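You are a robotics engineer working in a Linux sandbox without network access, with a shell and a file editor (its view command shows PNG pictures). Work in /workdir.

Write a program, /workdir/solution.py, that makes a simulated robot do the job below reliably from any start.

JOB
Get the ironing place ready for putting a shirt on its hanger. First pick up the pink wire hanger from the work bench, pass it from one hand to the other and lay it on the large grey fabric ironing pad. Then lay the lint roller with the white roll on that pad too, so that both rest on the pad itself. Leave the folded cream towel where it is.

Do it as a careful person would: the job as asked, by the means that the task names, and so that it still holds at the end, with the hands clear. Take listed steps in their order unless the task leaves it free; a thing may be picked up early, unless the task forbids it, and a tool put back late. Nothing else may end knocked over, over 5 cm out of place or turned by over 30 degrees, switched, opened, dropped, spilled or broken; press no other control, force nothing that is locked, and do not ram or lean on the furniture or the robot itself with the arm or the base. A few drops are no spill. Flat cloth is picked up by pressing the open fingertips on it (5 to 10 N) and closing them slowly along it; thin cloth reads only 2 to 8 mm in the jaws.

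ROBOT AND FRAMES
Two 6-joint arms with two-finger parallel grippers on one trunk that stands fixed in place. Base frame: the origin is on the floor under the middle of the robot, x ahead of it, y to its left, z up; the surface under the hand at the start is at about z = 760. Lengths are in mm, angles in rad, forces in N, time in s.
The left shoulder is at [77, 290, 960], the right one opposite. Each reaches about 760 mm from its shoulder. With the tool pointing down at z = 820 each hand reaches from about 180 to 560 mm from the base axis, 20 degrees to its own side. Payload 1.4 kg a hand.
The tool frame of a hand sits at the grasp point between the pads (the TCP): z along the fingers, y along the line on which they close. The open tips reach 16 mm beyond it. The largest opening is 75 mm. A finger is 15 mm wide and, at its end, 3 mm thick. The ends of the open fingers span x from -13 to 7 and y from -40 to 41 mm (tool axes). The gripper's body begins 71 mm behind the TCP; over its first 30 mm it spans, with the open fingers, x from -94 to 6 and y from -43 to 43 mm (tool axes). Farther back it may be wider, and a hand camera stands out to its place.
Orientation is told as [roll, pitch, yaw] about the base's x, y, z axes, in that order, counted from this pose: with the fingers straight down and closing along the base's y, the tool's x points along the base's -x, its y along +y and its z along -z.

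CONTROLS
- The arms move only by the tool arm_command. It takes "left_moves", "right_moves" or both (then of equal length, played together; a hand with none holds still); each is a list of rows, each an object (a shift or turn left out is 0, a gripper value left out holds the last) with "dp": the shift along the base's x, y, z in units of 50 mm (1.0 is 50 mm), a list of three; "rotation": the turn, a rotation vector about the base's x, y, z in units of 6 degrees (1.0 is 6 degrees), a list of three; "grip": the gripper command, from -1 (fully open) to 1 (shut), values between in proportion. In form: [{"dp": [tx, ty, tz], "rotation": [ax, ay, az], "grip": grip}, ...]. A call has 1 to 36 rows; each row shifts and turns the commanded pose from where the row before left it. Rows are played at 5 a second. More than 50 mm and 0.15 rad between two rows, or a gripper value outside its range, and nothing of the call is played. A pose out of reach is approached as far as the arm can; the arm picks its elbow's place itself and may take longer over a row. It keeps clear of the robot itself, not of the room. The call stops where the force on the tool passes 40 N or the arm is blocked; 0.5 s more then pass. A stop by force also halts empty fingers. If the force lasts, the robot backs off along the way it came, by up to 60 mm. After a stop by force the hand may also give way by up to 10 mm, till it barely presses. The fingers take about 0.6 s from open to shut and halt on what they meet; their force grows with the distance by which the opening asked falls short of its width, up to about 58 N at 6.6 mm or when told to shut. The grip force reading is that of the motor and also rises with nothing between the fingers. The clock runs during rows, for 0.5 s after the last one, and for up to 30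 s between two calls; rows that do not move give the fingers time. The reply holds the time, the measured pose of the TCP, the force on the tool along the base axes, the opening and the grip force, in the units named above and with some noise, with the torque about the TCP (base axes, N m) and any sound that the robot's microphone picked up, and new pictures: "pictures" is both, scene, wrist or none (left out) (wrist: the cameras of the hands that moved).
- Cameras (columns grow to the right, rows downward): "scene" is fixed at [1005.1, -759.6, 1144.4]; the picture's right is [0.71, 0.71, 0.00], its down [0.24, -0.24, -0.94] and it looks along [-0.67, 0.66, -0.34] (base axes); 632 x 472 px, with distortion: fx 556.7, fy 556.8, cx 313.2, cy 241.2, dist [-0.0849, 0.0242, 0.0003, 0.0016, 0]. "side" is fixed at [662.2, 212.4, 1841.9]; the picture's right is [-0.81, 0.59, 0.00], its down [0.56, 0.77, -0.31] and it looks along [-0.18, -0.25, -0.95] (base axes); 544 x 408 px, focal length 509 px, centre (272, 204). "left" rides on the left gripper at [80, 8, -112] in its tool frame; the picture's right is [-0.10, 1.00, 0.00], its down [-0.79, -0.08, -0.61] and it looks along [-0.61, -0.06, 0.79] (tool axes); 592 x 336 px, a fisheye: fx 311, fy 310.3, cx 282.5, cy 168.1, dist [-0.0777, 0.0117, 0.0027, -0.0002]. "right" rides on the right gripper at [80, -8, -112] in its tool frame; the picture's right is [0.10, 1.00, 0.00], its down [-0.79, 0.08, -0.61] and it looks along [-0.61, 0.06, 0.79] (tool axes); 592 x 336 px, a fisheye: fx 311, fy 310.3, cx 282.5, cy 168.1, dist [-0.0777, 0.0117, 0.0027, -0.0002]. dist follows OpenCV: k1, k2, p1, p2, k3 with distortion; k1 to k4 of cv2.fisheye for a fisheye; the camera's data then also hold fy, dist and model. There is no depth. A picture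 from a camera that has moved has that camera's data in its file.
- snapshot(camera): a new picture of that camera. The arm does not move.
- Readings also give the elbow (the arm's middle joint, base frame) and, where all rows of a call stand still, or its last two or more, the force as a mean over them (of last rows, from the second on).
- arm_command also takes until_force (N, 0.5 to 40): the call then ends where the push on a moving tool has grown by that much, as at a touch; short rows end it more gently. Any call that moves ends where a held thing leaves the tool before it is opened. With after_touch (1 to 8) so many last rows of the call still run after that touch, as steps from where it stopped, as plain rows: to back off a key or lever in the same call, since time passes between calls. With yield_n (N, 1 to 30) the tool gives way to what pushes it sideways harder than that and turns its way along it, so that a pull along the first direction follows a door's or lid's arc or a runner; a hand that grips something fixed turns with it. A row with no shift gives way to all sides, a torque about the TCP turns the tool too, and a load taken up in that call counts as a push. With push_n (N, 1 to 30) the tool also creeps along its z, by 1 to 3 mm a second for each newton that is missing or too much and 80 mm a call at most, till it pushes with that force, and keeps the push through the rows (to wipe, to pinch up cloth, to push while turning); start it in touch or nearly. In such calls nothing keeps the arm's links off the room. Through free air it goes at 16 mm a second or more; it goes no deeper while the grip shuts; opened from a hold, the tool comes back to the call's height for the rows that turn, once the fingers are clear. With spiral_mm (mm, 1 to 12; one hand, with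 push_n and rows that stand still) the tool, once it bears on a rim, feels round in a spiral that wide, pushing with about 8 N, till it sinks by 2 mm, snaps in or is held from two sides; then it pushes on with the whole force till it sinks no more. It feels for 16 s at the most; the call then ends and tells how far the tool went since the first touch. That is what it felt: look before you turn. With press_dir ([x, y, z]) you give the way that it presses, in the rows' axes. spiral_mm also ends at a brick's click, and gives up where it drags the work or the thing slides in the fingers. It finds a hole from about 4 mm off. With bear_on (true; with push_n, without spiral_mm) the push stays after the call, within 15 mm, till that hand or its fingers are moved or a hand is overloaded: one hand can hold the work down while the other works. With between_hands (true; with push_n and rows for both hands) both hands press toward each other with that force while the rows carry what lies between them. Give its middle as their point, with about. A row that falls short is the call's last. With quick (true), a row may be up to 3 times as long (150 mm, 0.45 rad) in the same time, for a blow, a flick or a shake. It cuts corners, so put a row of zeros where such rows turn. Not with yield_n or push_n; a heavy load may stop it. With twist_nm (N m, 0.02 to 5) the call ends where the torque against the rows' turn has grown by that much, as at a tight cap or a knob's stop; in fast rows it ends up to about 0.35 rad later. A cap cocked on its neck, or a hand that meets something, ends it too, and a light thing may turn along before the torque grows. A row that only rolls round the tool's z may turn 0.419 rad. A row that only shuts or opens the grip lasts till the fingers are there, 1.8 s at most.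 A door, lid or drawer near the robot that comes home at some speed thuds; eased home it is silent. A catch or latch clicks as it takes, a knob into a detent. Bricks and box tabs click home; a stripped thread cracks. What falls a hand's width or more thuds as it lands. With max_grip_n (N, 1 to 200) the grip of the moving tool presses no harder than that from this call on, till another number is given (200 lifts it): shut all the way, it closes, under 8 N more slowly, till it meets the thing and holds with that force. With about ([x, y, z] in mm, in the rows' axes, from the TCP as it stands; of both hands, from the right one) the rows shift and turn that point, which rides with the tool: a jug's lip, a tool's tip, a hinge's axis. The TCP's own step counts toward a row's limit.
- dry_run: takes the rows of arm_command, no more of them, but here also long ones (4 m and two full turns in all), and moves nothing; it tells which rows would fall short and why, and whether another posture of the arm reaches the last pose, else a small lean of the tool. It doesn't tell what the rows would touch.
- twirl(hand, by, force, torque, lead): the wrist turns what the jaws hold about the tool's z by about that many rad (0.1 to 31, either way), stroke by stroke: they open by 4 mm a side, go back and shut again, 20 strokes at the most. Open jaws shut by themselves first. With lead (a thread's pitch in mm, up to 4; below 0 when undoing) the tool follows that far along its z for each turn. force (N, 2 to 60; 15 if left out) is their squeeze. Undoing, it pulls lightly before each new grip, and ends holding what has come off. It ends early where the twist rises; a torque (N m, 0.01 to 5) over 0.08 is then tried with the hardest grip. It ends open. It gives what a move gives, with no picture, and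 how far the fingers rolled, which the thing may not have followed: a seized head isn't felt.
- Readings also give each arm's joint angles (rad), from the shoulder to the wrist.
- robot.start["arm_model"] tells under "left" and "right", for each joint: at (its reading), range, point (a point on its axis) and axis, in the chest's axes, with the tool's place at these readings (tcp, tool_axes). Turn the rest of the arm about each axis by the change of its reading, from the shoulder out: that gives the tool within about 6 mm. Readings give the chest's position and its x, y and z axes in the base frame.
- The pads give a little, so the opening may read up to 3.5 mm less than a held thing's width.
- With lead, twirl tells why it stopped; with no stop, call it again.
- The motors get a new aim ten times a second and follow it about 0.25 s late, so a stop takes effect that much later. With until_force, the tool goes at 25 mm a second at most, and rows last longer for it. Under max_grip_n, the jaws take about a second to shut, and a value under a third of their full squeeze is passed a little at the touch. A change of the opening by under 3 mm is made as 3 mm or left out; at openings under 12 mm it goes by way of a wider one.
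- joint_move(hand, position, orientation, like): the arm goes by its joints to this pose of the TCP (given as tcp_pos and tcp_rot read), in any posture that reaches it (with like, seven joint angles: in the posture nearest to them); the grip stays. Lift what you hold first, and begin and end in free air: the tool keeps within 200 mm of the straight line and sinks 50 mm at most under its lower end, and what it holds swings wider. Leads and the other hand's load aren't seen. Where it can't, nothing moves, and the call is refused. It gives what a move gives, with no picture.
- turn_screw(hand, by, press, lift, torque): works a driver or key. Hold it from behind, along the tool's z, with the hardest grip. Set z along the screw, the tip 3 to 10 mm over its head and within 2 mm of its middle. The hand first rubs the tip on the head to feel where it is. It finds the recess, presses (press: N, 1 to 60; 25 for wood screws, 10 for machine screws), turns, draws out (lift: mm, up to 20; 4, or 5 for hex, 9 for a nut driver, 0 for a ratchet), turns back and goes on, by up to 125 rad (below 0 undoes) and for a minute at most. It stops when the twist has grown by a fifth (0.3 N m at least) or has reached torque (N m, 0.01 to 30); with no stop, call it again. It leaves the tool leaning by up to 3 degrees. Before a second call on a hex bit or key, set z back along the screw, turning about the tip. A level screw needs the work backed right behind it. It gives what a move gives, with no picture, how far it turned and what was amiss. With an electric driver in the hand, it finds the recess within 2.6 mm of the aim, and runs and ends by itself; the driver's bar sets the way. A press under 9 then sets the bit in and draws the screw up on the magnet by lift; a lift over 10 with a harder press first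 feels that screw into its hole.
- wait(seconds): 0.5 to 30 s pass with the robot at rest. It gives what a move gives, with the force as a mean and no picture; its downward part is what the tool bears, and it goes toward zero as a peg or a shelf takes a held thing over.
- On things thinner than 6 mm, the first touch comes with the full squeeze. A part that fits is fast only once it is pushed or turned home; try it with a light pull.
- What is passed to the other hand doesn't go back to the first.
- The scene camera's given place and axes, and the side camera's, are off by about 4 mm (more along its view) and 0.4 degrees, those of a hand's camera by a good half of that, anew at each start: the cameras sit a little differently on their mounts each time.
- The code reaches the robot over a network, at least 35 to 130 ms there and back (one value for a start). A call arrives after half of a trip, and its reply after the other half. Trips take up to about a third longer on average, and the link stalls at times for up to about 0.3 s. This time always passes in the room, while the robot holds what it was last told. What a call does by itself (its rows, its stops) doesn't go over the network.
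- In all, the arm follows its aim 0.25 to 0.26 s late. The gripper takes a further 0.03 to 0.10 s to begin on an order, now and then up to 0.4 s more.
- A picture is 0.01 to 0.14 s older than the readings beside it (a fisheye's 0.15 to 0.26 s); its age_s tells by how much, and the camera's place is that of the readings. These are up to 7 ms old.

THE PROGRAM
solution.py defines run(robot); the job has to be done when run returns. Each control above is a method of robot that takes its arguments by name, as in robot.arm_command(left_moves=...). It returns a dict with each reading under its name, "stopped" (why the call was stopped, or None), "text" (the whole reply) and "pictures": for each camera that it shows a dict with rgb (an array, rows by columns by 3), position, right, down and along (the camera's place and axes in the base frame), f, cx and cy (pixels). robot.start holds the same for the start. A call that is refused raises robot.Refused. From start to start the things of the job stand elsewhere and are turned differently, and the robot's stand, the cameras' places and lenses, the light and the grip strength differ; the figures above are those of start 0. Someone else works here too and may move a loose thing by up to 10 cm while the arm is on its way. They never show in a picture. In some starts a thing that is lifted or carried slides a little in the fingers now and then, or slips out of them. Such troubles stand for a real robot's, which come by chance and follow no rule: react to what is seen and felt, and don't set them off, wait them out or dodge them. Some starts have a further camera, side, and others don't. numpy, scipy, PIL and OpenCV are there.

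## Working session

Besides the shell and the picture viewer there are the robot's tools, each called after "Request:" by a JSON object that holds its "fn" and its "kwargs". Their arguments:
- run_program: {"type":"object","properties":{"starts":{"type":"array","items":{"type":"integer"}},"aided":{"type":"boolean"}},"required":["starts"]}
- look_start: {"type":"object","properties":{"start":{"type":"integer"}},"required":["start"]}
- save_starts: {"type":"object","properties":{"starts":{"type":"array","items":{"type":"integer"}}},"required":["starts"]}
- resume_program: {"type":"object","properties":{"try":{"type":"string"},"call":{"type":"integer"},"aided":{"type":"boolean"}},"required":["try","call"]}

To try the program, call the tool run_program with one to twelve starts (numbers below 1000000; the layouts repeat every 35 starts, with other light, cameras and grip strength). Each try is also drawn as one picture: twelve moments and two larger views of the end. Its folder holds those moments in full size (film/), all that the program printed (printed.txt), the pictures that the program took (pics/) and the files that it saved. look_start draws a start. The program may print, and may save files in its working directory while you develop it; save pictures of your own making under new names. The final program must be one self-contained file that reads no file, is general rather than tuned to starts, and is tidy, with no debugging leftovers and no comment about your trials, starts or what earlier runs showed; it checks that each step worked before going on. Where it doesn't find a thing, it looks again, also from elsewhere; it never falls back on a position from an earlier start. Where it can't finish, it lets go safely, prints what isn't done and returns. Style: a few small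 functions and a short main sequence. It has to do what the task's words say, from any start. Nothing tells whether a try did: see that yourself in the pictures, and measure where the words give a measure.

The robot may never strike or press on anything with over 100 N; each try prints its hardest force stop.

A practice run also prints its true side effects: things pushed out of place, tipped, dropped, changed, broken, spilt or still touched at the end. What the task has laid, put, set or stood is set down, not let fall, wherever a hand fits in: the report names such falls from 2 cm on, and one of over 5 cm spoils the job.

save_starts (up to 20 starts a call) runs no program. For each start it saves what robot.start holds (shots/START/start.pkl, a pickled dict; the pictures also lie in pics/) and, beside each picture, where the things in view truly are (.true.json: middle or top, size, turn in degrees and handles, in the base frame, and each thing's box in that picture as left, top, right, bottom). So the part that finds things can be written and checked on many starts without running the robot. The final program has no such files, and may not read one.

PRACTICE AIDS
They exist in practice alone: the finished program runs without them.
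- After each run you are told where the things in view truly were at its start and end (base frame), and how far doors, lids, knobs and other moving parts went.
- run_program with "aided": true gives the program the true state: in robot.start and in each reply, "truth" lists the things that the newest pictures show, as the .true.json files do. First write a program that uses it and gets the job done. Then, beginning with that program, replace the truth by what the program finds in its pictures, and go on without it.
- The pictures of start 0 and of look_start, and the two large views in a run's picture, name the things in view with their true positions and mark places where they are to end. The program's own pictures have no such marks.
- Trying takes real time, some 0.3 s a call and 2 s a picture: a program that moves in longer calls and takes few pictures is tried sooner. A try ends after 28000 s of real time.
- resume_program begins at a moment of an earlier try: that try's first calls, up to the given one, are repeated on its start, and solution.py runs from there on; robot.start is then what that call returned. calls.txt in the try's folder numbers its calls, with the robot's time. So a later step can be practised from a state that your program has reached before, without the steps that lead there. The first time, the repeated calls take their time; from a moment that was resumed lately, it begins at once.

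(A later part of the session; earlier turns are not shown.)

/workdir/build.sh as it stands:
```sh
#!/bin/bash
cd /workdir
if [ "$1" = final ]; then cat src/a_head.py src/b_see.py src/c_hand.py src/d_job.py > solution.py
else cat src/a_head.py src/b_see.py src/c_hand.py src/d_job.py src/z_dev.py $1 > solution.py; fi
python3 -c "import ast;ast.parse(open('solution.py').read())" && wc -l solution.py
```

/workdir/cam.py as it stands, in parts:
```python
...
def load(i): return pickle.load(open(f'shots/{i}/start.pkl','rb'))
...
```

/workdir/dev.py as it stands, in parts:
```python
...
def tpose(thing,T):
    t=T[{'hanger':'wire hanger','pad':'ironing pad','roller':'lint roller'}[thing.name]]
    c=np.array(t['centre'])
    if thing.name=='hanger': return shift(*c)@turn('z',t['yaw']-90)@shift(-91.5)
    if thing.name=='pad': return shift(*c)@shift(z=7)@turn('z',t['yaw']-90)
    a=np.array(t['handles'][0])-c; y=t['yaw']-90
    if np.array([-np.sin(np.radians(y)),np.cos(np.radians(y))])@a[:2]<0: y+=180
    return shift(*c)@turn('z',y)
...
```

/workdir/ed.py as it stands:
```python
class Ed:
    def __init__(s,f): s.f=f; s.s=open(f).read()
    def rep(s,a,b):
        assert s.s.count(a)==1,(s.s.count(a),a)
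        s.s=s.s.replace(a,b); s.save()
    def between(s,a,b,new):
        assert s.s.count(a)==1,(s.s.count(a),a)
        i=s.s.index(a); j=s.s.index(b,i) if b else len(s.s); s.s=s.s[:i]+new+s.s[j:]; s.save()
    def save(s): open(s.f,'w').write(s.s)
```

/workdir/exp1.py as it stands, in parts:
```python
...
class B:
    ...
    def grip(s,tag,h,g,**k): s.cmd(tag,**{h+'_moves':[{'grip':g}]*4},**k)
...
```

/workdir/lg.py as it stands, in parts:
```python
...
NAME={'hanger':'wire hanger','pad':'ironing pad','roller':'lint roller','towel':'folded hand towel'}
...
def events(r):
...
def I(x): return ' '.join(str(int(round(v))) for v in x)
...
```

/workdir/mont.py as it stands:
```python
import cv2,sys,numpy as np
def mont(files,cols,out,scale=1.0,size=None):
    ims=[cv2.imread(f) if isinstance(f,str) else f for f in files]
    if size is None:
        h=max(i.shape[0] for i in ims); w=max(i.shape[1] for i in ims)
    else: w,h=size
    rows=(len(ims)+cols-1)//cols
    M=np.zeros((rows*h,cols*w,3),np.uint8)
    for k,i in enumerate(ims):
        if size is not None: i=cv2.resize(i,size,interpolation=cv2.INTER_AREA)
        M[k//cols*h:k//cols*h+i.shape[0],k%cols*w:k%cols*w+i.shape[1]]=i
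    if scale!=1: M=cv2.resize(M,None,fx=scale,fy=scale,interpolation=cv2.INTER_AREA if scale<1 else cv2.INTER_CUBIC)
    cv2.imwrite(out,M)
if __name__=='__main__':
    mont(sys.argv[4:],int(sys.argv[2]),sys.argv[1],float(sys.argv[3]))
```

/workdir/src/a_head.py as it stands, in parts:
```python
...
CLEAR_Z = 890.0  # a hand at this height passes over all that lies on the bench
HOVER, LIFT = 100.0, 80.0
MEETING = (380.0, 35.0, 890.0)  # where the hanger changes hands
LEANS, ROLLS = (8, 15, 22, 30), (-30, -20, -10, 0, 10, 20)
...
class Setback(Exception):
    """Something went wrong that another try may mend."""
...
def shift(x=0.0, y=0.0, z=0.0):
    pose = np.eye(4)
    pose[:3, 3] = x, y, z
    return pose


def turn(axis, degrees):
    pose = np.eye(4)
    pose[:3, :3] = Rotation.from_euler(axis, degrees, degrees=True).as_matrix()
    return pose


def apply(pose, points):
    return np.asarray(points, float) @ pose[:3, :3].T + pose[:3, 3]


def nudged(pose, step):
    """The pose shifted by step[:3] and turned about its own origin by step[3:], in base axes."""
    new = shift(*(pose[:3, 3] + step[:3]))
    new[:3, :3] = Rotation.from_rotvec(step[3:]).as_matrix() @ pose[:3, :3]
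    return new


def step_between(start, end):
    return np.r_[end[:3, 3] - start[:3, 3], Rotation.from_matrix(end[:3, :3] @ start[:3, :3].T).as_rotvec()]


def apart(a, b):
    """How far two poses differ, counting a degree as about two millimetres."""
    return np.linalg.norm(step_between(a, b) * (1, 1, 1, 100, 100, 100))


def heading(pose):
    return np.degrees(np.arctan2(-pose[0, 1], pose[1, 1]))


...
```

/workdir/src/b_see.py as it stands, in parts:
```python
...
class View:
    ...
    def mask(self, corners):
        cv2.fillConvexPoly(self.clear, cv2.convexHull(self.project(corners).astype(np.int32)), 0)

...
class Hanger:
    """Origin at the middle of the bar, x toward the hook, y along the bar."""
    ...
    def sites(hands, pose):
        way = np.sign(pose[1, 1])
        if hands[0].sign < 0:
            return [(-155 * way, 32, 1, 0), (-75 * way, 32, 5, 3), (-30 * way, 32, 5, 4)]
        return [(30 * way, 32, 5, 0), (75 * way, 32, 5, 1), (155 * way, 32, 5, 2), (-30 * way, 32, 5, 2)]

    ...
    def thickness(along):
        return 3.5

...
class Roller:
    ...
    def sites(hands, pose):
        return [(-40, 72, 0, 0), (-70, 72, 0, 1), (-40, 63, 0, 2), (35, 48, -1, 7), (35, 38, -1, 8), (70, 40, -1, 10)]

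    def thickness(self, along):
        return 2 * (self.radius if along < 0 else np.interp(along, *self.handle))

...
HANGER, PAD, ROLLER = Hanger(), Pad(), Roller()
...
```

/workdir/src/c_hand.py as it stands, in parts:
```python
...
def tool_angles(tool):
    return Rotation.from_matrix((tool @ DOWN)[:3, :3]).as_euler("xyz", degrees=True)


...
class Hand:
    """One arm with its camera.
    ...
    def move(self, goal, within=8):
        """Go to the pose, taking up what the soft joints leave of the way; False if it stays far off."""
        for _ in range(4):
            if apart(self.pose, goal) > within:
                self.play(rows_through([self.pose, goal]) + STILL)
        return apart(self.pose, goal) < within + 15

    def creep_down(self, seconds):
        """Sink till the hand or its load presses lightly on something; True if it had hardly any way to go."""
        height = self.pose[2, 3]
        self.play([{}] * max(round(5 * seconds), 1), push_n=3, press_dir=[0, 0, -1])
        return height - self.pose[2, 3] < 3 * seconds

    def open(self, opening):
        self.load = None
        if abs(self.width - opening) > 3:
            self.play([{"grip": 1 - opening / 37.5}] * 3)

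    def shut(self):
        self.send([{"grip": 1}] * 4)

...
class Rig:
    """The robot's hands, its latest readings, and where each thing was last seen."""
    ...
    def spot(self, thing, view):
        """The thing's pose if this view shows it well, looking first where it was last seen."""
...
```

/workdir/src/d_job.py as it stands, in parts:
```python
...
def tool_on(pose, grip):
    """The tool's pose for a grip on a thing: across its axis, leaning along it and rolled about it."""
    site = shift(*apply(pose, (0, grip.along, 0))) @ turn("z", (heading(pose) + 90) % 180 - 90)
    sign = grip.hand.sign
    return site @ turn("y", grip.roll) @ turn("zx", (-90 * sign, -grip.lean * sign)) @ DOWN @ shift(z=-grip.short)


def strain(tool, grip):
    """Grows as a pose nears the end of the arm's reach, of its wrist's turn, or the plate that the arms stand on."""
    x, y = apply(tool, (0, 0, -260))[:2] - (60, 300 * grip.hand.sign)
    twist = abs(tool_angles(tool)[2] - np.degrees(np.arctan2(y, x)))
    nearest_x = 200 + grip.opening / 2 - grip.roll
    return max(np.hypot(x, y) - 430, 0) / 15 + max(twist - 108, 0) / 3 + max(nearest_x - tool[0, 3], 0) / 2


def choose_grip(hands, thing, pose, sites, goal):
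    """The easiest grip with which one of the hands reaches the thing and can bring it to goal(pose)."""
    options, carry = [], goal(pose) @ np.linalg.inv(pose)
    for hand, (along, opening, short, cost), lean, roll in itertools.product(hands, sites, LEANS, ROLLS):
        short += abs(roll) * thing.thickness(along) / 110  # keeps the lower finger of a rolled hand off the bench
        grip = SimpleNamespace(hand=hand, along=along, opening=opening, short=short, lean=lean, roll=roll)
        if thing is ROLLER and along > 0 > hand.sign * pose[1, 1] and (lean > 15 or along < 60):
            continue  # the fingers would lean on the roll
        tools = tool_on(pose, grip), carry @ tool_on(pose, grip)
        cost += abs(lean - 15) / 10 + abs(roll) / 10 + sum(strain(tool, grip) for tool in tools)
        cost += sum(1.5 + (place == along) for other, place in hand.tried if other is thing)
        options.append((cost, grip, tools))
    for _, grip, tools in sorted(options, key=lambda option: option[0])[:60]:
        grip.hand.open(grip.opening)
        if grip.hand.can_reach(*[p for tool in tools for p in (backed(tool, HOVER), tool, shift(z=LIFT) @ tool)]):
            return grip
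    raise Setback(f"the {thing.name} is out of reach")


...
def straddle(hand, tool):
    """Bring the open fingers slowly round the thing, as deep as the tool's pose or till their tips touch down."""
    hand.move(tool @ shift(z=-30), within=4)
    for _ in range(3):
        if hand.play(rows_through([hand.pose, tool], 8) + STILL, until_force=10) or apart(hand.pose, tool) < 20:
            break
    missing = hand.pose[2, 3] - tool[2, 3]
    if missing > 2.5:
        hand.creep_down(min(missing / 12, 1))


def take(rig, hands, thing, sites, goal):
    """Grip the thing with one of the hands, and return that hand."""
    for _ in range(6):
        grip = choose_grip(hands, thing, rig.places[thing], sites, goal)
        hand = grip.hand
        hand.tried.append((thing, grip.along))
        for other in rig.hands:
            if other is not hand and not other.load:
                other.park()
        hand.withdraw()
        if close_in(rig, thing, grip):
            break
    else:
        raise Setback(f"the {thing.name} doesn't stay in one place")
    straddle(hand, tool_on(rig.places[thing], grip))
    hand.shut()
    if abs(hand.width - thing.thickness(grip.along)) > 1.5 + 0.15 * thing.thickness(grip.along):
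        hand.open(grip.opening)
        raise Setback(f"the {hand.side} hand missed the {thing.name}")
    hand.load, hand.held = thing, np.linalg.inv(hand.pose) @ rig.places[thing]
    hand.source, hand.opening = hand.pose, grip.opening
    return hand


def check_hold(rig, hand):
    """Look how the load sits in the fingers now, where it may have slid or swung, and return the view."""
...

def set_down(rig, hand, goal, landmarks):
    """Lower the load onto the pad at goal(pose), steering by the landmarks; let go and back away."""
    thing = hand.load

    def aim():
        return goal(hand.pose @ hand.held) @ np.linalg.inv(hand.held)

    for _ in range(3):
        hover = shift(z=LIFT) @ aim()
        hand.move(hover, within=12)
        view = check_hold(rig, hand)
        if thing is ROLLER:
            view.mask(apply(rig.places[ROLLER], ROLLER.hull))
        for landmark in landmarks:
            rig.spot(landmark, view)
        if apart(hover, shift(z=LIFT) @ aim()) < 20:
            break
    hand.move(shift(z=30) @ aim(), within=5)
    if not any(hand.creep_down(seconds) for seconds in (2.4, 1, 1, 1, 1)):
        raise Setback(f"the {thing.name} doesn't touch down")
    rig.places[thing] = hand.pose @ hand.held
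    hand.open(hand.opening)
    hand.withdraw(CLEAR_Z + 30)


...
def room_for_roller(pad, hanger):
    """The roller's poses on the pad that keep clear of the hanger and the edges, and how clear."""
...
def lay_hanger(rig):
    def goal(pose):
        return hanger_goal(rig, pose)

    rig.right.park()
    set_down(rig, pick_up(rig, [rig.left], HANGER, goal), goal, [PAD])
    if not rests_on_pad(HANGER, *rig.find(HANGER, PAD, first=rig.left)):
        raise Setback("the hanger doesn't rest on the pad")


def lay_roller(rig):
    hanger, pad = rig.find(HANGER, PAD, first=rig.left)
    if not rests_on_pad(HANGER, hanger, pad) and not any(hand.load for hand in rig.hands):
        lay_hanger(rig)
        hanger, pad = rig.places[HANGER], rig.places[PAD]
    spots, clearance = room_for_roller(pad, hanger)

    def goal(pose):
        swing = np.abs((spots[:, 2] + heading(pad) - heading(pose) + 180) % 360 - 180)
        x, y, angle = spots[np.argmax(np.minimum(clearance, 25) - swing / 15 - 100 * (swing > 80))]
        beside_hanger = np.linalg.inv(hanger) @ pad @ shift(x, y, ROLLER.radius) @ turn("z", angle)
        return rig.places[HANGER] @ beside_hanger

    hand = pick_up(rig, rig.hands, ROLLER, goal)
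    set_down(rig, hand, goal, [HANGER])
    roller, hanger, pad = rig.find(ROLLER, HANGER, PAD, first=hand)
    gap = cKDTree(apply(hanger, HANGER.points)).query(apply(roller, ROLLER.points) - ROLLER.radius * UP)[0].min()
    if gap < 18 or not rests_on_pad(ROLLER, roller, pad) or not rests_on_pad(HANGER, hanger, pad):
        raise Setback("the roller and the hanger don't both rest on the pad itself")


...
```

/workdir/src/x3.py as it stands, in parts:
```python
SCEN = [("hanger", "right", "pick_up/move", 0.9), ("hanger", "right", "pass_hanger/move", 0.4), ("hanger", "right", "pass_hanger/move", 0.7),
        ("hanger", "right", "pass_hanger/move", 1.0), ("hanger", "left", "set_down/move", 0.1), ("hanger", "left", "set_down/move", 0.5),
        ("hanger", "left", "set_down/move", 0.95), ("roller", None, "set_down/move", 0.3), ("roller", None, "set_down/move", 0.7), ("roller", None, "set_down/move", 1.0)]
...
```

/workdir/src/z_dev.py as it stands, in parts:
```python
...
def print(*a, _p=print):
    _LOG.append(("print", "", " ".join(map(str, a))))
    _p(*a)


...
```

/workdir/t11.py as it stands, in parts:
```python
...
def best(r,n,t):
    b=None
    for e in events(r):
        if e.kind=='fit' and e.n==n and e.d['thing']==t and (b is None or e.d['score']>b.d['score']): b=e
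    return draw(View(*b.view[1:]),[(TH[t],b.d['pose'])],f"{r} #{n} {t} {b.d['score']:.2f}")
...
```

View /workdir/v/a.png

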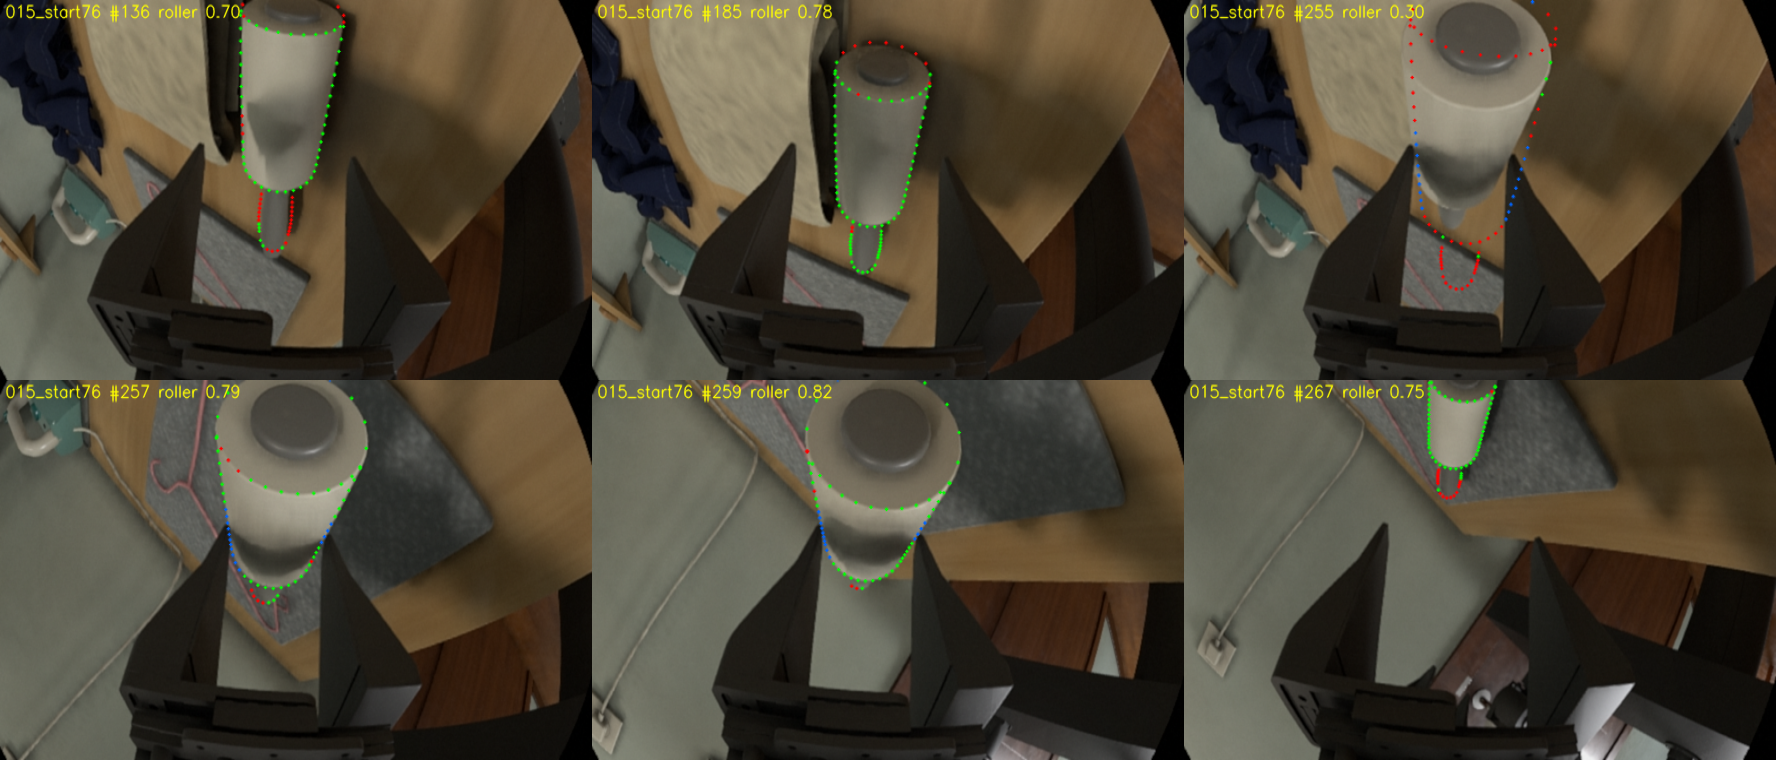

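```bash
cd /workdir && python3 - <<'E'
from ed import Ed
a=Ed('src/a_head.py')
a.rep('''HOVER, LIFT = 100.0, 80.0
''','''HOVER, LIFT, OVER_PAD = 100.0, 80.0, 45.0  # how far off a hand looks, how high it carries, how low it comes in
''')
d=Ed('src/d_job.py')
d.rep('''        short += abs(roll) * thing.thickness(along) / 110  # keeps the lower finger of a rolled hand off the bench
''','''        short += abs(roll) * thing.thickness(along) / 300  # the lower finger of a rolled hand meets the bench sooner
''')
d.rep('''        cost += abs(lean - 15) / 10 + abs(roll) / 10 + sum(''','''        cost += abs(lean - 15) / 10 + abs(roll) / 10 + 6 * (abs(roll) > 25) + sum(''')
d.between('''    hand.shut()
    if abs(hand.width''','''    hand.load, hand.held = thing''','''    thickness = thing.thickness(grip.along)
    hand.shut()
    if hand.width < 0.98 * thickness - 1:  # too shallow, or above the thing
        hand.open(grip.opening)
        hand.creep_down(1)
        hand.shut()
    if abs(hand.width - thickness) > 1.5 + 0.15 * thickness:
        hand.open(grip.opening)
        raise Setback(f"the {hand.side} hand missed the {thing.name}")
''')
d.between('''    for _ in range(3):
        hover = shift(z=LIFT)''','''    hand.move(shift(z=30) @ aim()''','''    level_part = step_between(hand.pose, aim()) * (0.6, 0.6, 0, 0.6, 0.6, 0.6)
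    hand.move(nudged(hand.pose, level_part), within=25)
    for _ in range(3):
        hover = shift(z=OVER_PAD) @ aim()
        hand.move(hover, within=10)
        view = check_hold(rig, hand)
        if thing is ROLLER:
            view.mask(apply(rig.places[ROLLER], ROLLER.hull))
        rig.spot(landmark, view)
        if apart(hover, shift(z=OVER_PAD) @ aim()) < 20:
            break
''')
d.rep('''def set_down(rig, hand, goal, landmarks):
    """Lower the load onto the pad at goal(pose), steering by the landmarks;''','''def set_down(rig, hand, goal, landmark):
    """Lower the load onto the pad at goal(pose), steering by the landmark;''')
d.rep("goal, [PAD])","goal, PAD)"); d.rep("goal, [HANGER])","goal, HANGER)")
d.rep("hand.move(shift(z=30) @ aim(), within=5)","hand.move(shift(z=25) @ aim(), within=5)")
d.rep("for seconds in (2.4, 1, 1, 1, 1))","for seconds in (2, 1, 1, 1, 1, 1))")
E
cat > t16.py <<'E'
# offline coverage of roller grips when it is moved by up to 100 mm
from lg import *
import json
H={s:SimpleNamespace(sign=g,side=s) for s,g in(('left',1),('right',-1))}
def ok(tool,grip):
    x,y=apply(tool,(0,0,-260))[:2]-(60,300*grip.hand.sign)
    return np.hypot(x,y)<470 and abs(tool_angles(tool)[2]-np.degrees(np.arctan2(y,x)))<116 and tool[0,3]>188+.54*grip.opening-1.15*min(grip.roll,20)-3
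from collections import Counter
C=Counter(); bad=[]
for s in range(35):
    T=json.load(open(glob.glob(f'shots/{s}/**/*side.true.json',recursive=True)[0])); T=T.get('things',T) if isinstance(T,dict) else T; T={t['name']:t for t in T}
    if len([n for n in NAME.values() if n in T])<4: continue
    pad=tpose(PAD,T); r0=tpose(ROLLER,T); hanger=pad@shift(-36,-8,2.6)@turn('z',33); spots,cl=room_for_roller(pad,hanger)
    for dx,dy in((0,0),(0,-100),(0,100),(-50,-85),(-20,-95),(30,-95)):
        pose=shift(dx,dy)@r0
        if pose[0,3]<200: continue
        sw=np.abs((spots[:,2]+heading(pad)-heading(pose)+180)%360-180); x,y,a=spots[np.argmax(np.minimum(cl,25)-sw/15-100*(sw>80))]
        carry=pad@shift(x,y,25.3)@turn('z',a)@np.linalg.inv(pose); best=None
        for h,(al,op,sh,c),lean,roll in itertools.product(H.values(),ROLLER.sites(0,0),LEANS,ROLLS):
            g=SimpleNamespace(hand=h,along=al,opening=op,short=sh,lean=lean,roll=roll)
            if al>0>h.sign*pose[1,1] and (lean>15 or al<60): continue
            tools=tool_on(pose,g),carry@tool_on(pose,g)
            if not all(ok(t,g) for t in tools): continue
            c+=abs(lean-15)/10+abs(roll)/10+6*(abs(roll)>25)+sum(strain(t,g) for t in tools)
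            if best is None or c<best[0]: best=(c,h.side[0],al,op,lean,roll)
        C[(dx,dy)==(0,0),None if best is None else (best[1],best[2]<0,best[5])]+=1
        if best is None or best[5]==-30 or best[2]>0: bad.append((s,dx,dy,I(pose[:2,3]),best and (round(best[0],1),*best[1:])))
print(sorted(C.items(),key=str)); print(*bad,sep='\n')
E
OMP_NUM_THREADS=1 python3 t16.py
```

```text
[((False, ('l', False, 0)), 4), ((False, ('l', False, 20)), 1), ((False, ('l', True, -10)), 7), ((False, ('l', True, -20)), 8), ((False, ('l', True, 0)), 78), ((False, ('l', True, 10)), 7), ((False, ('l', True, 20)), 17), ((False, ('r', True, -10)), 12), ((False, ('r', True, -20)), 10), ((False, ('r', True, -30)), 7), ((False, ('r', True, 0)), 5), ((False, ('r', True, 10)), 2), ((False, None), 2), ((True, ('l', True, -20)), 3), ((True, ('l', True, 0)), 22), ((True, ('l', True, 10)), 1), ((True, ('l', True, 20)), 5), ((True, ('r', True, -10)), 1), ((True, ('r', True, -20)), 2), ((True, ('r', True, 0)), 1)]
(2, -50, -85, '219 -202', (np.float64(7.8), 'l', 35, 48, 15, 0))
(6, 0, -100, '392 -225', (np.float64(10.2), 'r', -40, 72, 15, -30))
(6, -20, -95, '372 -220', (np.float64(10.2), 'r', -40, 72, 15, -30))
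(6, 30, -95, '422 -220', (np.float64(10.2), 'r', -40, 72, 15, -30))
(9, -50, -85, '216 -339', None)
(15, 0, -100, '368 -280', (np.float64(10.2), 'r', -40, 72, 15, -30))
(15, -50, -85, '318 -265', (np.float64(10.2), 'r', -40, 72, 15, -30))
(15, -20, -95, '348 -275', (np.float64(10.2), 'r', -40, 72, 15, -30))
(15, 30, -95, '398 -275', (np.float64(10.2), 'r', -40, 72, 15, -30))
(27, 0, -100, '265 -289', (np.float64(10.5), 'l', 35, 48, 30, 0))
(27, -50, -85, '215 -274', (np.float64(11.1), 'l', 35, 48, 30, 20))
(27, -20, -95, '245 -284', (np.float64(9.7), 'l', 35, 48, 30, 0))
(27, 30, -95, '295 -284', (np.float64(11.0), 'l', 35, 48, 30, 0))
(34, -20, -95, '204 -299', None)
```

```bash
cd /workdir && python3 - <<'E'
from ed import Ed
x=Ed('src/x3.py')
x.between('''    todo = [SCEN''','''    send = Hand.send''','''    mode = rng.integers(3)
    todo = [("hanger", "right", "pass_hanger/move", float(rng.uniform(0.3, 0.85)))] if mode else []
    if rng.random() < 0.5:
        todo.append(("roller", None, "set_down/move", float(rng.uniform(0.4, 1))))
    if not mode:
        sites = Hanger.sites
        Hanger.sites = staticmethod(lambda hands, pose: sites(hands, pose)[1:] if hands[0].sign < 0 else sites(hands, pose))
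    noside = rng.random() < 0.7
    if noside:
        init = Rig.__init__
        def _init(self, r):
            init(self, r); self.fixed_cameras = ["scene"]
        Rig.__init__ = _init
    print("SCEN", [(s[0], round(s[3], 2)) for s in todo], "towel-site" * int(not mode), "noside" * int(noside))
''')
E
./build.sh src/x3.py
```

```text
947 solution.py
```

Request:
{"fn": "run_program", "kwargs": {"starts": [76,80,83,85,86,87,90,92], "aided": true}}

```text
start 76: the program ran to its end; ended at 420 s after 444 calls; force stops 0; side effects: hand towel was pushed out of place; hand towel was to be left alone; picture: runs/016_start76/film.png
truly, at the start (base frame, mm): wire hanger middle [634.0, -200.0, 818.0], turned 90.0 degrees; ironing pad middle [520.0, 230.0, 767.0], turned 90.0 degrees; lint roller middle [392.0, -125.0, 786.0], turned -94.0 degrees; left bench drawer middle [462.0, 183.0, 632.0], slid to 0.0 (shut 0.0, open 330.0); folded hand towel middle [545.0, -191.0, 787.0], turned 90.0 degrees; middle bench drawer middle [462.0, -270.0, 632.0], slid to 0.0 (shut 0.0, open 330.0)
truly, at the end (base frame, mm): wire hanger middle [567.0, 273.0, 776.0], turned 123.0 degrees; ironing pad middle [520.0, 230.0, 767.0], turned 90.0 degrees; lint roller middle [441.0, 191.0, 800.0], turned -57.0 degrees; bench light switch rocker middle [330.0, 495.0, 1243.0], turned to 7.0 degrees (shut -7.0, open 7.0); door handle middle [-57.0, 532.0, 1000.0], turned to -0.0 degrees (shut 0.0, open 40.0)
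truly, parts that move: left bench drawer slides from 0 (shut) to 330 (open) mm: 0 at the start, 0 to 0 on the way, 0 at the end; middle bench drawer slides from 0 (shut) to 330 (open) mm: 0 at the start, 0 to 0 on the way, 0 at the end; bench light switch rocker turns from -7 (shut) to 7 (open) degrees: 7 at the start, 7 to 7 on the way, 7 at the end; door handle turns from 0 (shut) to 40 (open) degrees: -0 at the start, -0 to -0 on the way, -0 at the end
SCEN [('hanger', 0.8), ('roller', 0.54)]  noside
Setback: the hanger slipped out of the right hand.
Setback: the roller slipped out of the left hand.
Setback: the roller slipped out of the left hand.
Setback: the left hand missed the roller.
Done.

start 80: the program ran to its end; ended at 135 s after 84 calls; force stops 0; side effects: none; picture: runs/016_start80/film.png
truly, at the start (base frame, mm): wire hanger middle [534.0, -150.0, 818.0], turned 90.0 degrees; ironing pad middle [420.0, 280.0, 767.0], turned 90.0 degrees; lint roller middle [249.0, -61.0, 786.0], turned -96.0 degrees; folded hand towel middle [445.0, -141.0, 787.0], turned 90.0 degrees; iron cord middle [537.0, 521.0, 916.0]; bench light switch rocker middle [230.0, 545.0, 1243.0], turned to 7.0 degrees (shut -7.0, open 7.0)
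truly, at the end (base frame, mm): wire hanger middle [462.0, 325.0, 776.0], turned 123.0 degrees; ironing pad middle [420.0, 280.0, 767.0], turned 90.0 degrees; lint roller middle [343.0, 226.0, 800.0], turned -63.0 degrees; bench light switch rocker middle [230.0, 545.0, 1243.0], turned to 7.0 degrees (shut -7.0, open 7.0); left bench drawer middle [362.0, 233.0, 632.0], slid to 0.0 (shut 0.0, open 330.0); iron cord middle [537.0, 521.0, 916.0]; folded hand towel middle [444.0, -141.0, 787.0], turned 89.0 degrees; right bench drawer middle [363.0, -673.0, 632.0], slid to 0.0 (shut 0.0, open 330.0)
truly, parts that move: bench light switch rocker turns from -7 (shut) to 7 (open) degrees: 7 at the start, 7 to 7 on the way, 7 at the end; left bench drawer slides from 0 (shut) to 330 (open) mm: 0 at the start, 0 to 0 on the way, 0 at the end; right bench drawer slides from 0 (shut) to 330 (open) mm: 0 at the start, 0 to 0 on the way, 0 at the end; middle bench drawer slides from 0 (shut) to 330 (open) mm: 0 at the start, 0 to 0 on the way, 0 at the end
SCEN [] towel-site noside
Done.

start 83: the program ran to its end; ended at 130 s after 82 calls; force stops 0; side effects: none; picture: runs/016_start83/film.png
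truly, at the start (base frame, mm): wire hanger middle [484.0, -100.0, 818.0], turned 90.0 degrees; ironing pad middle [370.0, 330.0, 767.0], turned 90.0 degrees; lint roller middle [241.0, -15.0, 786.0], turned 91.0 degrees; iron cord middle [487.0, 571.0, 916.0]; folded hand towel middle [395.0, -91.0, 787.0], turned 90.0 degrees
truly, at the end (base frame, mm): wire hanger middle [416.0, 376.0, 776.0], turned 123.0 degrees; ironing pad middle [370.0, 330.0, 767.0], turned 90.0 degrees; lint roller middle [303.0, 256.0, 800.0], turned 118.0 degrees; iron cord middle [487.0, 571.0, 916.0]; bench light switch rocker middle [180.0, 595.0, 1243.0], turned to 7.0 degrees (shut -7.0, open 7.0); right bench drawer middle [312.0, -623.0, 632.0], slid to 0.0 (shut 0.0, open 330.0)
truly, parts that move: bench light switch rocker turns from -7 (shut) to 7 (open) degrees: 7 at the start, 7 to 7 on the way, 7 at the end; right bench drawer slides from 0 (shut) to 330 (open) mm: 0 at the start, 0 to 0 on the way, 0 at the end
SCEN [] towel-site 
Done.

start 85: the program ran to its end; ended at 140 s after 93 calls; force stops 0; side effects: none; picture: runs/016_start85/film.png
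truly, at the start (base frame, mm): wire hanger middle [634.0, -200.0, 818.0], turned 90.0 degrees; ironing pad middle [520.0, 230.0, 767.0], turned 90.0 degrees; lint roller middle [368.0, -180.0, 786.0], turned -106.0 degrees; left bench drawer middle [462.0, 183.0, 632.0], slid to 0.0 (shut 0.0, open 330.0); folded hand towel middle [545.0, -191.0, 787.0], turned 90.0 degrees
truly, at the end (base frame, mm): wire hanger middle [566.0, 271.0, 776.0], turned 124.0 degrees; ironing pad middle [520.0, 230.0, 767.0], turned 90.0 degrees; lint roller middle [446.0, 168.0, 800.0], turned -61.0 degrees; bench light switch rocker middle [330.0, 495.0, 1243.0], turned to 7.0 degrees (shut -7.0, open 7.0); door handle middle [-57.0, 532.0, 1000.0], turned to -0.0 degrees (shut 0.0, open 40.0); left bench drawer middle [462.0, 183.0, 632.0], slid to 0.0 (shut 0.0, open 330.0)
truly, parts that move: left bench drawer slides from 0 (shut) to 330 (open) mm: 0 at the start, 0 to 0 on the way, 0 at the end; door handle turns from 0 (shut) to 40 (open) degrees: -0 at the start, -0 to -0 on the way, -0 at the end; middle bench drawer slides from 0 (shut) to 330 (open) mm: 0 at the start, 0 to 0 on the way, 0 at the end; right bench drawer slides from 0 (shut) to 330 (open) mm: 0 at the start, 0 to 0 on the way, 0 at the end; bench light switch rocker turns from -7 (shut) to 7 (open) degrees: 7 at the start, 7 to 7 on the way, 7 at the end
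SCEN [('hanger', 0.53)]  
Setback: the hanger slipped out of the right hand.
Done.

start 86: the program ran to its end; ended at 196 s after 128 calls; force stops 0; side effects: none; picture: runs/016_start86/film.png
truly, at the start (base frame, mm): wire hanger middle [584.0, -100.0, 818.0], turned 90.0 degrees; ironing pad middle [470.0, 330.0, 767.0], turned 90.0 degrees; lint roller middle [339.0, 6.0, 786.0], turned -79.0 degrees; left bench drawer middle [412.0, 283.0, 632.0], slid to 0.0 (shut 0.0, open 330.0); folded hand towel middle [495.0, -91.0, 787.0], turned 90.0 degrees; middle bench drawer middle [413.0, -170.0, 632.0], slid to 0.0 (shut 0.0, open 330.0); right bench drawer middle [413.0, -623.0, 632.0], slid to 0.0 (shut 0.0, open 330.0); iron cord middle [587.0, 571.0, 916.0]
truly, at the end (base frame, mm): wire hanger middle [513.0, 372.0, 776.0], turned 123.0 degrees; ironing pad middle [470.0, 330.0, 767.0], turned 90.0 degrees; lint roller middle [392.0, 281.0, 800.0], turned -62.0 degrees; bench light switch rocker middle [280.0, 595.0, 1243.0], turned to 7.0 degrees (shut -7.0, open 7.0); left bench drawer middle [412.0, 283.0, 632.0], slid to 0.0 (shut 0.0, open 330.0); right bench drawer middle [413.0, -623.0, 632.0], slid to 0.0 (shut 0.0, open 330.0)
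truly, parts that move: left bench drawer slides from 0 (shut) to 330 (open) mm: 0 at the start, 0 to 0 on the way, 0 at the end; middle bench drawer slides from 0 (shut) to 330 (open) mm: 0 at the start, 0 to 0 on the way, 0 at the end; right bench drawer slides from 0 (shut) to 330 (open) mm: 0 at the start, 0 to 0 on the way, 0 at the end; bench light switch rocker turns from -7 (shut) to 7 (open) degrees: 7 at the start, 7 to 7 on the way, 7 at the end
SCEN [('hanger', 0.48), ('roller', 0.89)]  noside
Setback: the hanger slipped out of the right hand.
Setback: the roller slipped out of the left hand.
Done.

start 87: the program ran to its end; ended at 336 s after 382 calls; force stops 0; side effects: none; picture: runs/016_start87/film.png
truly, at the start (base frame, mm): wire hanger middle [484.0, -250.0, 818.0], turned 90.0 degrees; ironing pad middle [370.0, 180.0, 767.0], turned 90.0 degrees; lint roller middle [222.0, -159.0, 786.0], turned -74.0 degrees; folded hand towel middle [395.0, -241.0, 787.0], turned 90.0 degrees; iron cord middle [487.0, 421.0, 916.0]
truly, at the end (base frame, mm): wire hanger middle [416.0, 222.0, 776.0], turned 123.0 degrees; ironing pad middle [370.0, 180.0, 767.0], turned 90.0 degrees; lint roller middle [291.0, 117.0, 800.0], turned -63.0 degrees; iron cord middle [487.0, 421.0, 916.0]; bench light switch rocker middle [180.0, 445.0, 1243.0], turned to 7.0 degrees (shut -7.0, open 7.0); folded hand towel middle [395.0, -241.0, 787.0], turned 90.0 degrees; iron plug middle [430.0, 448.0, 1300.0], turned 0.0 degrees
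truly, parts that move: bench light switch rocker turns from -7 (shut) to 7 (open) degrees: 7 at the start, 7 to 7 on the way, 7 at the end
SCEN [('hanger', 0.58), ('roller', 0.42)]  
Setback: the hanger slipped out of the right hand.
Setback: the roller slipped out of the left hand.
Setback: the roller slipped out of the left hand.
Setback: the roller slipped out of the left hand.
Setback: the roller slipped out of the left hand.
Done.

start 90: the program ran to its end; ended at 168 s after 125 calls; force stops 0; side effects: none; picture: runs/016_start90/film.png
truly, at the start (base frame, mm): wire hanger middle [584.0, -250.0, 818.0], turned 90.0 degrees; ironing pad middle [470.0, 180.0, 767.0], turned 90.0 degrees; lint roller middle [306.0, -179.0, 786.0], turned -96.0 degrees; left bench drawer middle [412.0, 133.0, 632.0], slid to 0.0 (shut 0.0, open 330.0); folded hand towel middle [495.0, -241.0, 787.0], turned 90.0 degrees; iron cord middle [587.0, 421.0, 916.0]; middle bench drawer middle [412.0, -320.0, 632.0], slid to 0.0 (shut 0.0, open 330.0)
truly, at the end (base frame, mm): wire hanger middle [512.0, 222.0, 776.0], turned 123.0 degrees; ironing pad middle [470.0, 180.0, 767.0], turned 90.0 degrees; lint roller middle [395.0, 112.0, 800.0], turned -63.0 degrees; bench light switch rocker middle [280.0, 445.0, 1243.0], turned to 7.0 degrees (shut -7.0, open 7.0); iron cord middle [587.0, 421.0, 916.0]; door handle middle [-107.0, 482.0, 1000.0], turned to -0.0 degrees (shut 0.0, open 40.0); folded hand towel middle [499.0, -241.0, 787.0], turned 93.0 degrees; middle bench drawer middle [412.0, -320.0, 632.0], slid to 0.0 (shut 0.0, open 330.0); left bench drawer middle [412.0, 133.0, 632.0], slid to 0.0 (shut 0.0, open 330.0)
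truly, parts that move: left bench drawer slides from 0 (shut) to 330 (open) mm: 0 at the start, 0 to 0 on the way, 0 at the end; middle bench drawer slides from 0 (shut) to 330 (open) mm: 0 at the start, 0 to 0 on the way, 0 at the end; door handle turns from 0 (shut) to 40 (open) degrees: -0 at the start, -0 to -0 on the way, -0 at the end; bench light switch rocker turns from -7 (shut) to 7 (open) degrees: 7 at the start, 7 to 7 on the way, 7 at the end
SCEN [] towel-site 
Setback: the roller and the hanger don't both rest on the pad itself.
Done.

start 92: the program ran to its end; ended at 156 s after 106 calls; force stops 0; side effects: none; picture: runs/016_start92/film.png
truly, at the start (base frame, mm): wire hanger middle [484.0, -250.0, 818.0], turned 90.0 degrees; ironing pad middle [370.0, 180.0, 767.0], turned 90.0 degrees; lint roller middle [235.0, -209.0, 786.0], turned 80.0 degrees; folded hand towel middle [395.0, -241.0, 787.0], turned 90.0 degrees; iron cord middle [487.0, 421.0, 916.0]
truly, at the end (base frame, mm): wire hanger middle [417.0, 217.0, 776.0], turned 123.0 degrees; ironing pad middle [370.0, 180.0, 767.0], turned 90.0 degrees; lint roller middle [307.0, 122.0, 800.0], turned 125.0 degrees; iron cord middle [487.0, 421.0, 916.0]; bench light switch rocker middle [180.0, 445.0, 1243.0], turned to 7.0 degrees (shut -7.0, open 7.0); folded hand towel middle [395.0, -241.0, 787.0], turned 90.0 degrees; iron plug middle [430.0, 448.0, 1300.0], turned 0.0 degrees
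truly, parts that move: bench light switch rocker turns from -7 (shut) to 7 (open) degrees: 7 at the start, 7 to 7 on the way, 7 at the end
SCEN [('hanger', 0.39)]  noside
Setback: the hanger slipped out of the right hand.
Done.
```

```bash
cd /workdir && python3 lg.py s 016_start76 75 444 | grep -v dry | grep -E "GRIP|>>|shut|pick_up/move|r0 |close_in .*r45|stopped|straddle/creep" | cut -c1-165 | grep -v "close_in/move" | head -70
```

```text
82   GRIP hand=left along=-40 opening=72 short=3 lean=30 roll=-20
84   close_in left roller r45 0.89/0.71 [392 -148 801 h-7] d[4 -1 1 0 0 0] [392 -125 786 y-94 t0]
87   close_in left roller r45 0.86/0.74 [390 -150 796 h-8] d[-2 -1 -5 -1 0 -1] [392 -125 786 y-94 t0]
91 118s pick_up/take/shut/send l n4 [382 -188 801|23 -28 -109] F[-4 6 1] w50.8 
92 119s pick_up/move/send l n6 [380 -184 860|21 -27 -109] F[1 0 -4] w50.8 
93 120s pick_up/move/send l n3 [382 -188 879|22 -28 -109] F[2 -2 -3] w50.8 
94   pick_up left roller r0 0.83/0.44 [390 -148 873 h-8] d[0 1 -1 0 0 0] [392 -125 863 y-94 t1]
95   >> Setback: the roller slipped out of the left hand.
100   GRIP hand=left along=-70 opening=72 short=2 lean=22 roll=-10
102   close_in left roller r45 0.88/0.72 [400 -76 797 h-1] d[3 -33 11 -1 0 -3] [398 -56 786 y-87 t0]
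105   close_in left roller r45 0.89/0.61 [400 -77 793 h-1] d[0 0 -4 0 0 -1] [398 -56 786 y-87 t0]
109 145s pick_up/take/shut/send l n4 [396 -147 795|11 -22 -96] F[-1 3 1] w51.0 
110 147s pick_up/move/send l n6 [394 -143 854|10 -20 -95] F[0 0 -3] w51.0 
111 148s pick_up/move/send l n3 [398 -148 881|11 -22 -96] F[-4 4 -1] w0.0 stopped in row 3 (left hand): the held thing left the tool; the comman
111   >> Setback: the roller slipped out of the left hand.
169   GRIP hand=left along=-40 opening=72 short=3 lean=30 roll=-20
171   close_in left roller r45 0.90/0.62 [431 -92 803 h-4] d[4 46 31 4 0 0] [431 -72 786 y-90 t68]
226   GRIP hand=left along=-70 opening=72 short=3 lean=30 roll=-20
229   close_in left roller r45 0.90/0.60 [434 -91 804 h-3] d[3 2 1 0 0 0] [431 -72 786 y-90 t68]
232   close_in left roller r45 0.89/0.64 [432 -92 798 h-4] d[-2 -1 -6 -1 0 -1] [431 -72 786 y-90 t68]
236 241s pick_up/take/straddle/creep_down/send l n5 [435 -169 826|27 -30 -107] F[-6 7 5] w71.6 
237 243s pick_up/take/shut/send l n4 [438 -182 835|29 -32 -109] F[-2 3 6] w0.0 
240 248s pick_up/take/shut/send l n4 [445 -184 835|31 -32 -109] F[2 -3 6] w0.0 
241   >> Setback: the left hand missed the roller.
337   GRIP hand=left along=-40 opening=72 short=3 lean=30 roll=-20
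339   close_in left roller r45 0.86/0.64 [472 -70 802 h-5] d[0 41 42 3 0 1] [468 -52 786 y-91 t90]
417   GRIP hand=left along=-40 opening=72 short=3 lean=30 roll=-20
420   close_in left roller r45 0.80/0.72 [472 -68 803 h-5] d[0 3 1 0 0 0] [468 -52 786 y-91 t90]
424   close_in left roller r45 0.76/0.74 [470 -71 797 h-5] d[-3 -4 -7 -1 0 0] [468 -52 786 y-91 t90]
428 388s pick_up/take/straddle/creep_down/send l n1 [467 -108 801|23 -28 -106] F[-6 5 2] w72.2 
429 389s pick_up/take/shut/send l n4 [468 -108 800|23 -28 -106] F[-4 4 1] w51.0 
430 391s pick_up/move/send l n6 [464 -105 858|21 -26 -105] F[-1 1 -3] w51.0 
431 392s pick_up/move/send l n3 [468 -108 878|22 -27 -106] F[0 0 -3] w51.0 
432   pick_up left roller r0 0.67/0.53 [471 -76 869 h-4] d[1 -5 -5 -1 0 1] [472 -53 862 y-91 t96]
435   set_down left roller r0 0.76/0.54 [447 191 840 h23] d[4 7 -7 -2 -1 -4] [437 199 832 y-61 t92]
444   >> Done.
```

```bash
cd /workdir && python3 sm.py 016_start8 016_start9 | cut -c1-1000
```

```text
016_start80  4:R(-75,o32,l15,r0) w3.4 23:L(155,o32,l15,r0) w3.6 59:L(-40,o72,l15,r0) w50.9 dry9 tilt [] | LOW 50:rol@scene 0.56/1.00 53:rol@scene 0.55/1.00 54:rol@left 0.52/0.82 55:rol@right 0.30/0.79
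016_start83  5:R(-75,o32,l15,r0) w3.4 23:L(155,o32,l8,r0) w3.4 51:L(-40,o72,l15,r0) 55:L(-40,o72,l15,r10) w51.0 dry11 tilt [] | LOW 1:pad@side 0.62/1.00 66:rol@left 0.71/0.75
016_start85  4:R(-155,o32,l8,r-20) w3.5 19:>>Setback: the hanger slipped out of the right hand. 23:R(-155,o32,l15,r0) w0.0 w3.2 42:L(30,o32,l15,r0) w3.5 68:L(-40,o72,l30,r-20) w51.0 dry12 tilt [] | LOW 84:han@left 0.60/0.32
016_start86  4:R(-155,o32,l15,r0) w3.4 18:>>Setback: the hanger slipped out of the right hand. 22:R(-155,o32,l15,r0) w3.4 40:L(30,o32,l15,r0) w3.6 81:L(-40,o72,l15,r0) w50.7 96:>>Setback: the roller slipped out of the left hand. 105:L(-40,o72,l15,r0) w50.7 dry15 tilt [] | LOW 66:rol@scene 0.55/1.00 69:rol@scene 0.46/1.00 70:rol@left 0.00/1.00 71:rol@right 0.46/1.00 98:han@left 0.44/0.13 100:rol@scene 0.70/1.00
016_start87  7:R(-155,o32,l8,r0) w3.4 21:>>Setback: the hanger slipped out of the right hand. 25:R(-155,o32,l15,r0) w3.4 41:L(30,o32,l15,r0) w3.4 68:L(-40,o72,l22,r10) w51.1 79:STOP[pick_up:stopped in row 5 (left hand): the held thing left the tool; ] 79:>>Setback: the roller slipped out of the left hand. 88:L(-70,o72,l30,r10) 95:L(-70,o72,l30,r20) w50.9 108:>>Setback: the roller slipped out of the left hand. 171:L(-40,o72,l15,r0) w50.9 181:STOP[pick_up:stopped in row 6 (left hand): the held thing left the tool; ] 181:>>Setback: the roller slipped out of the left hand. 260:L(-40,o72,l22,r0) w50.9 271:STOP[pick_up:stopped in row 5 (left hand): the held thing left the tool; ] 271:>>Setback: the roller slipped out of the left hand. 357:L(-40,o72,l15,r0) w50.9 dry185 tilt [] | LOW 2:han@side 0.54/1.00 81:han@left 0.40/0.69 83:rol@side 0.70/1.00 110:han@left 0.41/0.77 112:rol@side 0.53/1.00 176:rol@left 0.71/0.71 183:han@left 0.56/0.24 185:rol@side 0.67/1.00 273:han@left 0.66/0.33
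016_start90  4:R(-75,o32,l15,r-10) w3.2 23:L(155,o32,l15,r0) w3.5 50:R(-40,o72,l15,r-20) w50.8 75:>>Setback: the roller and the hanger don't both rest on the pad itself. 93:L(-40,o72,l15,r20) w50.8 dry26 tilt [] | LOW 75:pad@right 0.70/0.59
016_start92  5:R(-155,o32,l15,r10) w3.6 20:>>Setback: the hanger slipped out of the right hand. 24:R(-155,o32,l15,r0) w3.6 40:L(30,o32,l15,r0) w3.3 71:L(-40,o72,l22,r10) 74:L(-70,o72,l30,r20) w50.7 98:STOP[withdraw:stopped in row 4 (left hand): the arm was blocked (forearm o] 100:STOP[withdraw:stopped in row 4 (left hand): the arm was blocked (forearm o] 103:STOP[withdraw:stopped in row 2 (left hand): the arm was blocked (forearm o] dry14 tilt [] | LOW 64:rol@scene 0.64/1.00 67:rol@scene 0.63/1.00 68:rol@left 0.43/1.00 101:rol@left 0.72/0.90
```

```bash
cd /workdir && python3 - <<'E'
from lg import *
for e in events('016_start92'):
    if e.kind=='arm_command' and 93<=e.n<=106:
        h='left' if 'left_moves' in e.k else 'right'; d=e.d
        print(e.n,e.where[-30:],h,I(d[h+'_tcp_pos']),I(np.degrees(d[h+'_tcp_rot'])),'F',I(d[h+'_ft_force']),'J',I(np.degrees(d[h+'_joint angles'])),'E',I(d[h+'_elbow']),d['stopped'])
E
python3 lg.py b 016_start90 66 93 | cut -c1-150; cat runs/016_start92/calls.txt | sed -n '96,100p' | cut -c1-200
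```

```text
93 lay_roller/set_down/move/send left 255 196 826 -29 -39 -39 F -1 -2 2 J 2 -1 0 152 18 44 -43 E 76 300 1224 None
94 oller/set_down/creep_down/send left 257 196 809 -30 -39 -38 F 0 0 5 J 1 4 0 153 12 43 -43 E 97 299 1223 None
95 oller/set_down/creep_down/send left 257 196 809 -30 -39 -38 F 0 1 6 J 1 4 0 153 11 43 -43 E 98 299 1223 None
96 lay_roller/set_down/open/send left 257 196 809 -30 -39 -38 F 0 0 0 J 1 4 0 153 12 43 -43 E 98 299 1223 None
97 er/set_down/withdraw/move/send left 226 292 916 -35 -39 -40 F 5 -22 -3 J -27 -1 0 130 78 46 -91 E 75 308 1224 None
98 er/set_down/withdraw/move/send left 222 289 918 -36 -38 -39 F 2 -2 0 J -27 -1 0 129 79 46 -91 E 76 308 1224 stopped in row 4 (left hand): the arm was blocked (forearm on something outside); the commanded pose is now the measured one
99 er/set_down/withdraw/move/send left 222 292 918 -36 -38 -39 F 6 -22 -4 J -28 -1 0 129 79 47 -91 E 75 308 1224 None
100 er/set_down/withdraw/move/send left 216 289 920 -38 -36 -38 F 2 -2 0 J -27 0 0 130 81 47 -90 E 76 308 1224 stopped in row 4 (left hand): the arm was blocked (forearm on something outside); the commanded pose is now the measured one
102 park/withdraw/move/send left 206 293 934 -41 -36 -41 F 0 -29 -6 J -28 1 0 126 89 50 -97 E 84 313 1224 None
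103 park/withdraw/move/send left 205 291 934 -41 -36 -42 F 0 -1 1 J -27 2 0 126 89 50 -97 E 84 313 1224 stopped in row 2 (left hand): the arm was blocked (forearm on something outside); the commanded pose is now the measured one
104 park/withdraw/move/send left 205 291 934 -41 -36 -42 F 1 -2 -1 J -27 2 0 126 89 50 -97 E 84 312 1224 None
105 park/withdraw/move/send left 205 291 934 -41 -36 -42 F 0 -2 0 J -27 2 0 126 89 50 -97 E 84 312 1224 None
106 park/move/send left 232 283 990 0 0 -90 F 1 0 1 J 19 -20 0 119 81 90 -71 E -7 324 1208 None
66   set_down right roller r0 0.89/0.73 [380 110 854 h24] d[1 1 -5 0 0 0] [386 90 838 y-68 t7]
66   set_down right hanger r45 0.97/0.58 [428 202 801 h36] d[3 45 24 6 -4 5] [512 222 776 y123 t90]
68   set_down right roller r0 0.84/0.74 [383 145 870 h30] d[0 0 0 0 0 0] [390 125 851 y-63 t1]
68   set_down right hanger r45 0.97/0.35 [431 206 799 h35] d[3 4 -1 0 0 0] [512 222 776 y123 t90]
75   find right roller r45 0.85/0.87 [391 156 824 h30] d[5 3 4 -1 -1 0] [391 133 800 y-63 t0]
75   find right hanger r45 0.97/0.66 [433 202 806 h35] d[2 -4 6 0 0 0] [512 222 776 y123 t90]
75   find right pad r45 0.70/0.59 [449 224 739 h5] d[-10 59 -42 1 1 7] [470 180 767 y90 t0]
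75   >> Setback: the roller and the hanger don't both rest on the pad itself.
76   find left hanger r45 0.99/0.94 [421 149 775 h31] d[-12 -53 -31 -7 5 -5] [512 222 776 y123 t90]
76   find left pad r45 0.96/0.58 [456 156 772 h-2] d[8 -68 34 -1 -1 -7] [470 180 767 y90 t0]
77   find side roller r45 0.73/1.00 [394 131 820 h28] d[4 -25 -4 0 0 -2] [391 133 800 y-63 t0]
93   GRIP hand=left along=-40 opening=72 short=3 lean=15 roll=20
96 139.6 s arm_command
97 142.0 s arm_command
98 143.3 s arm_command
99 144.7 s arm_command
100 145.9 s arm_command
```

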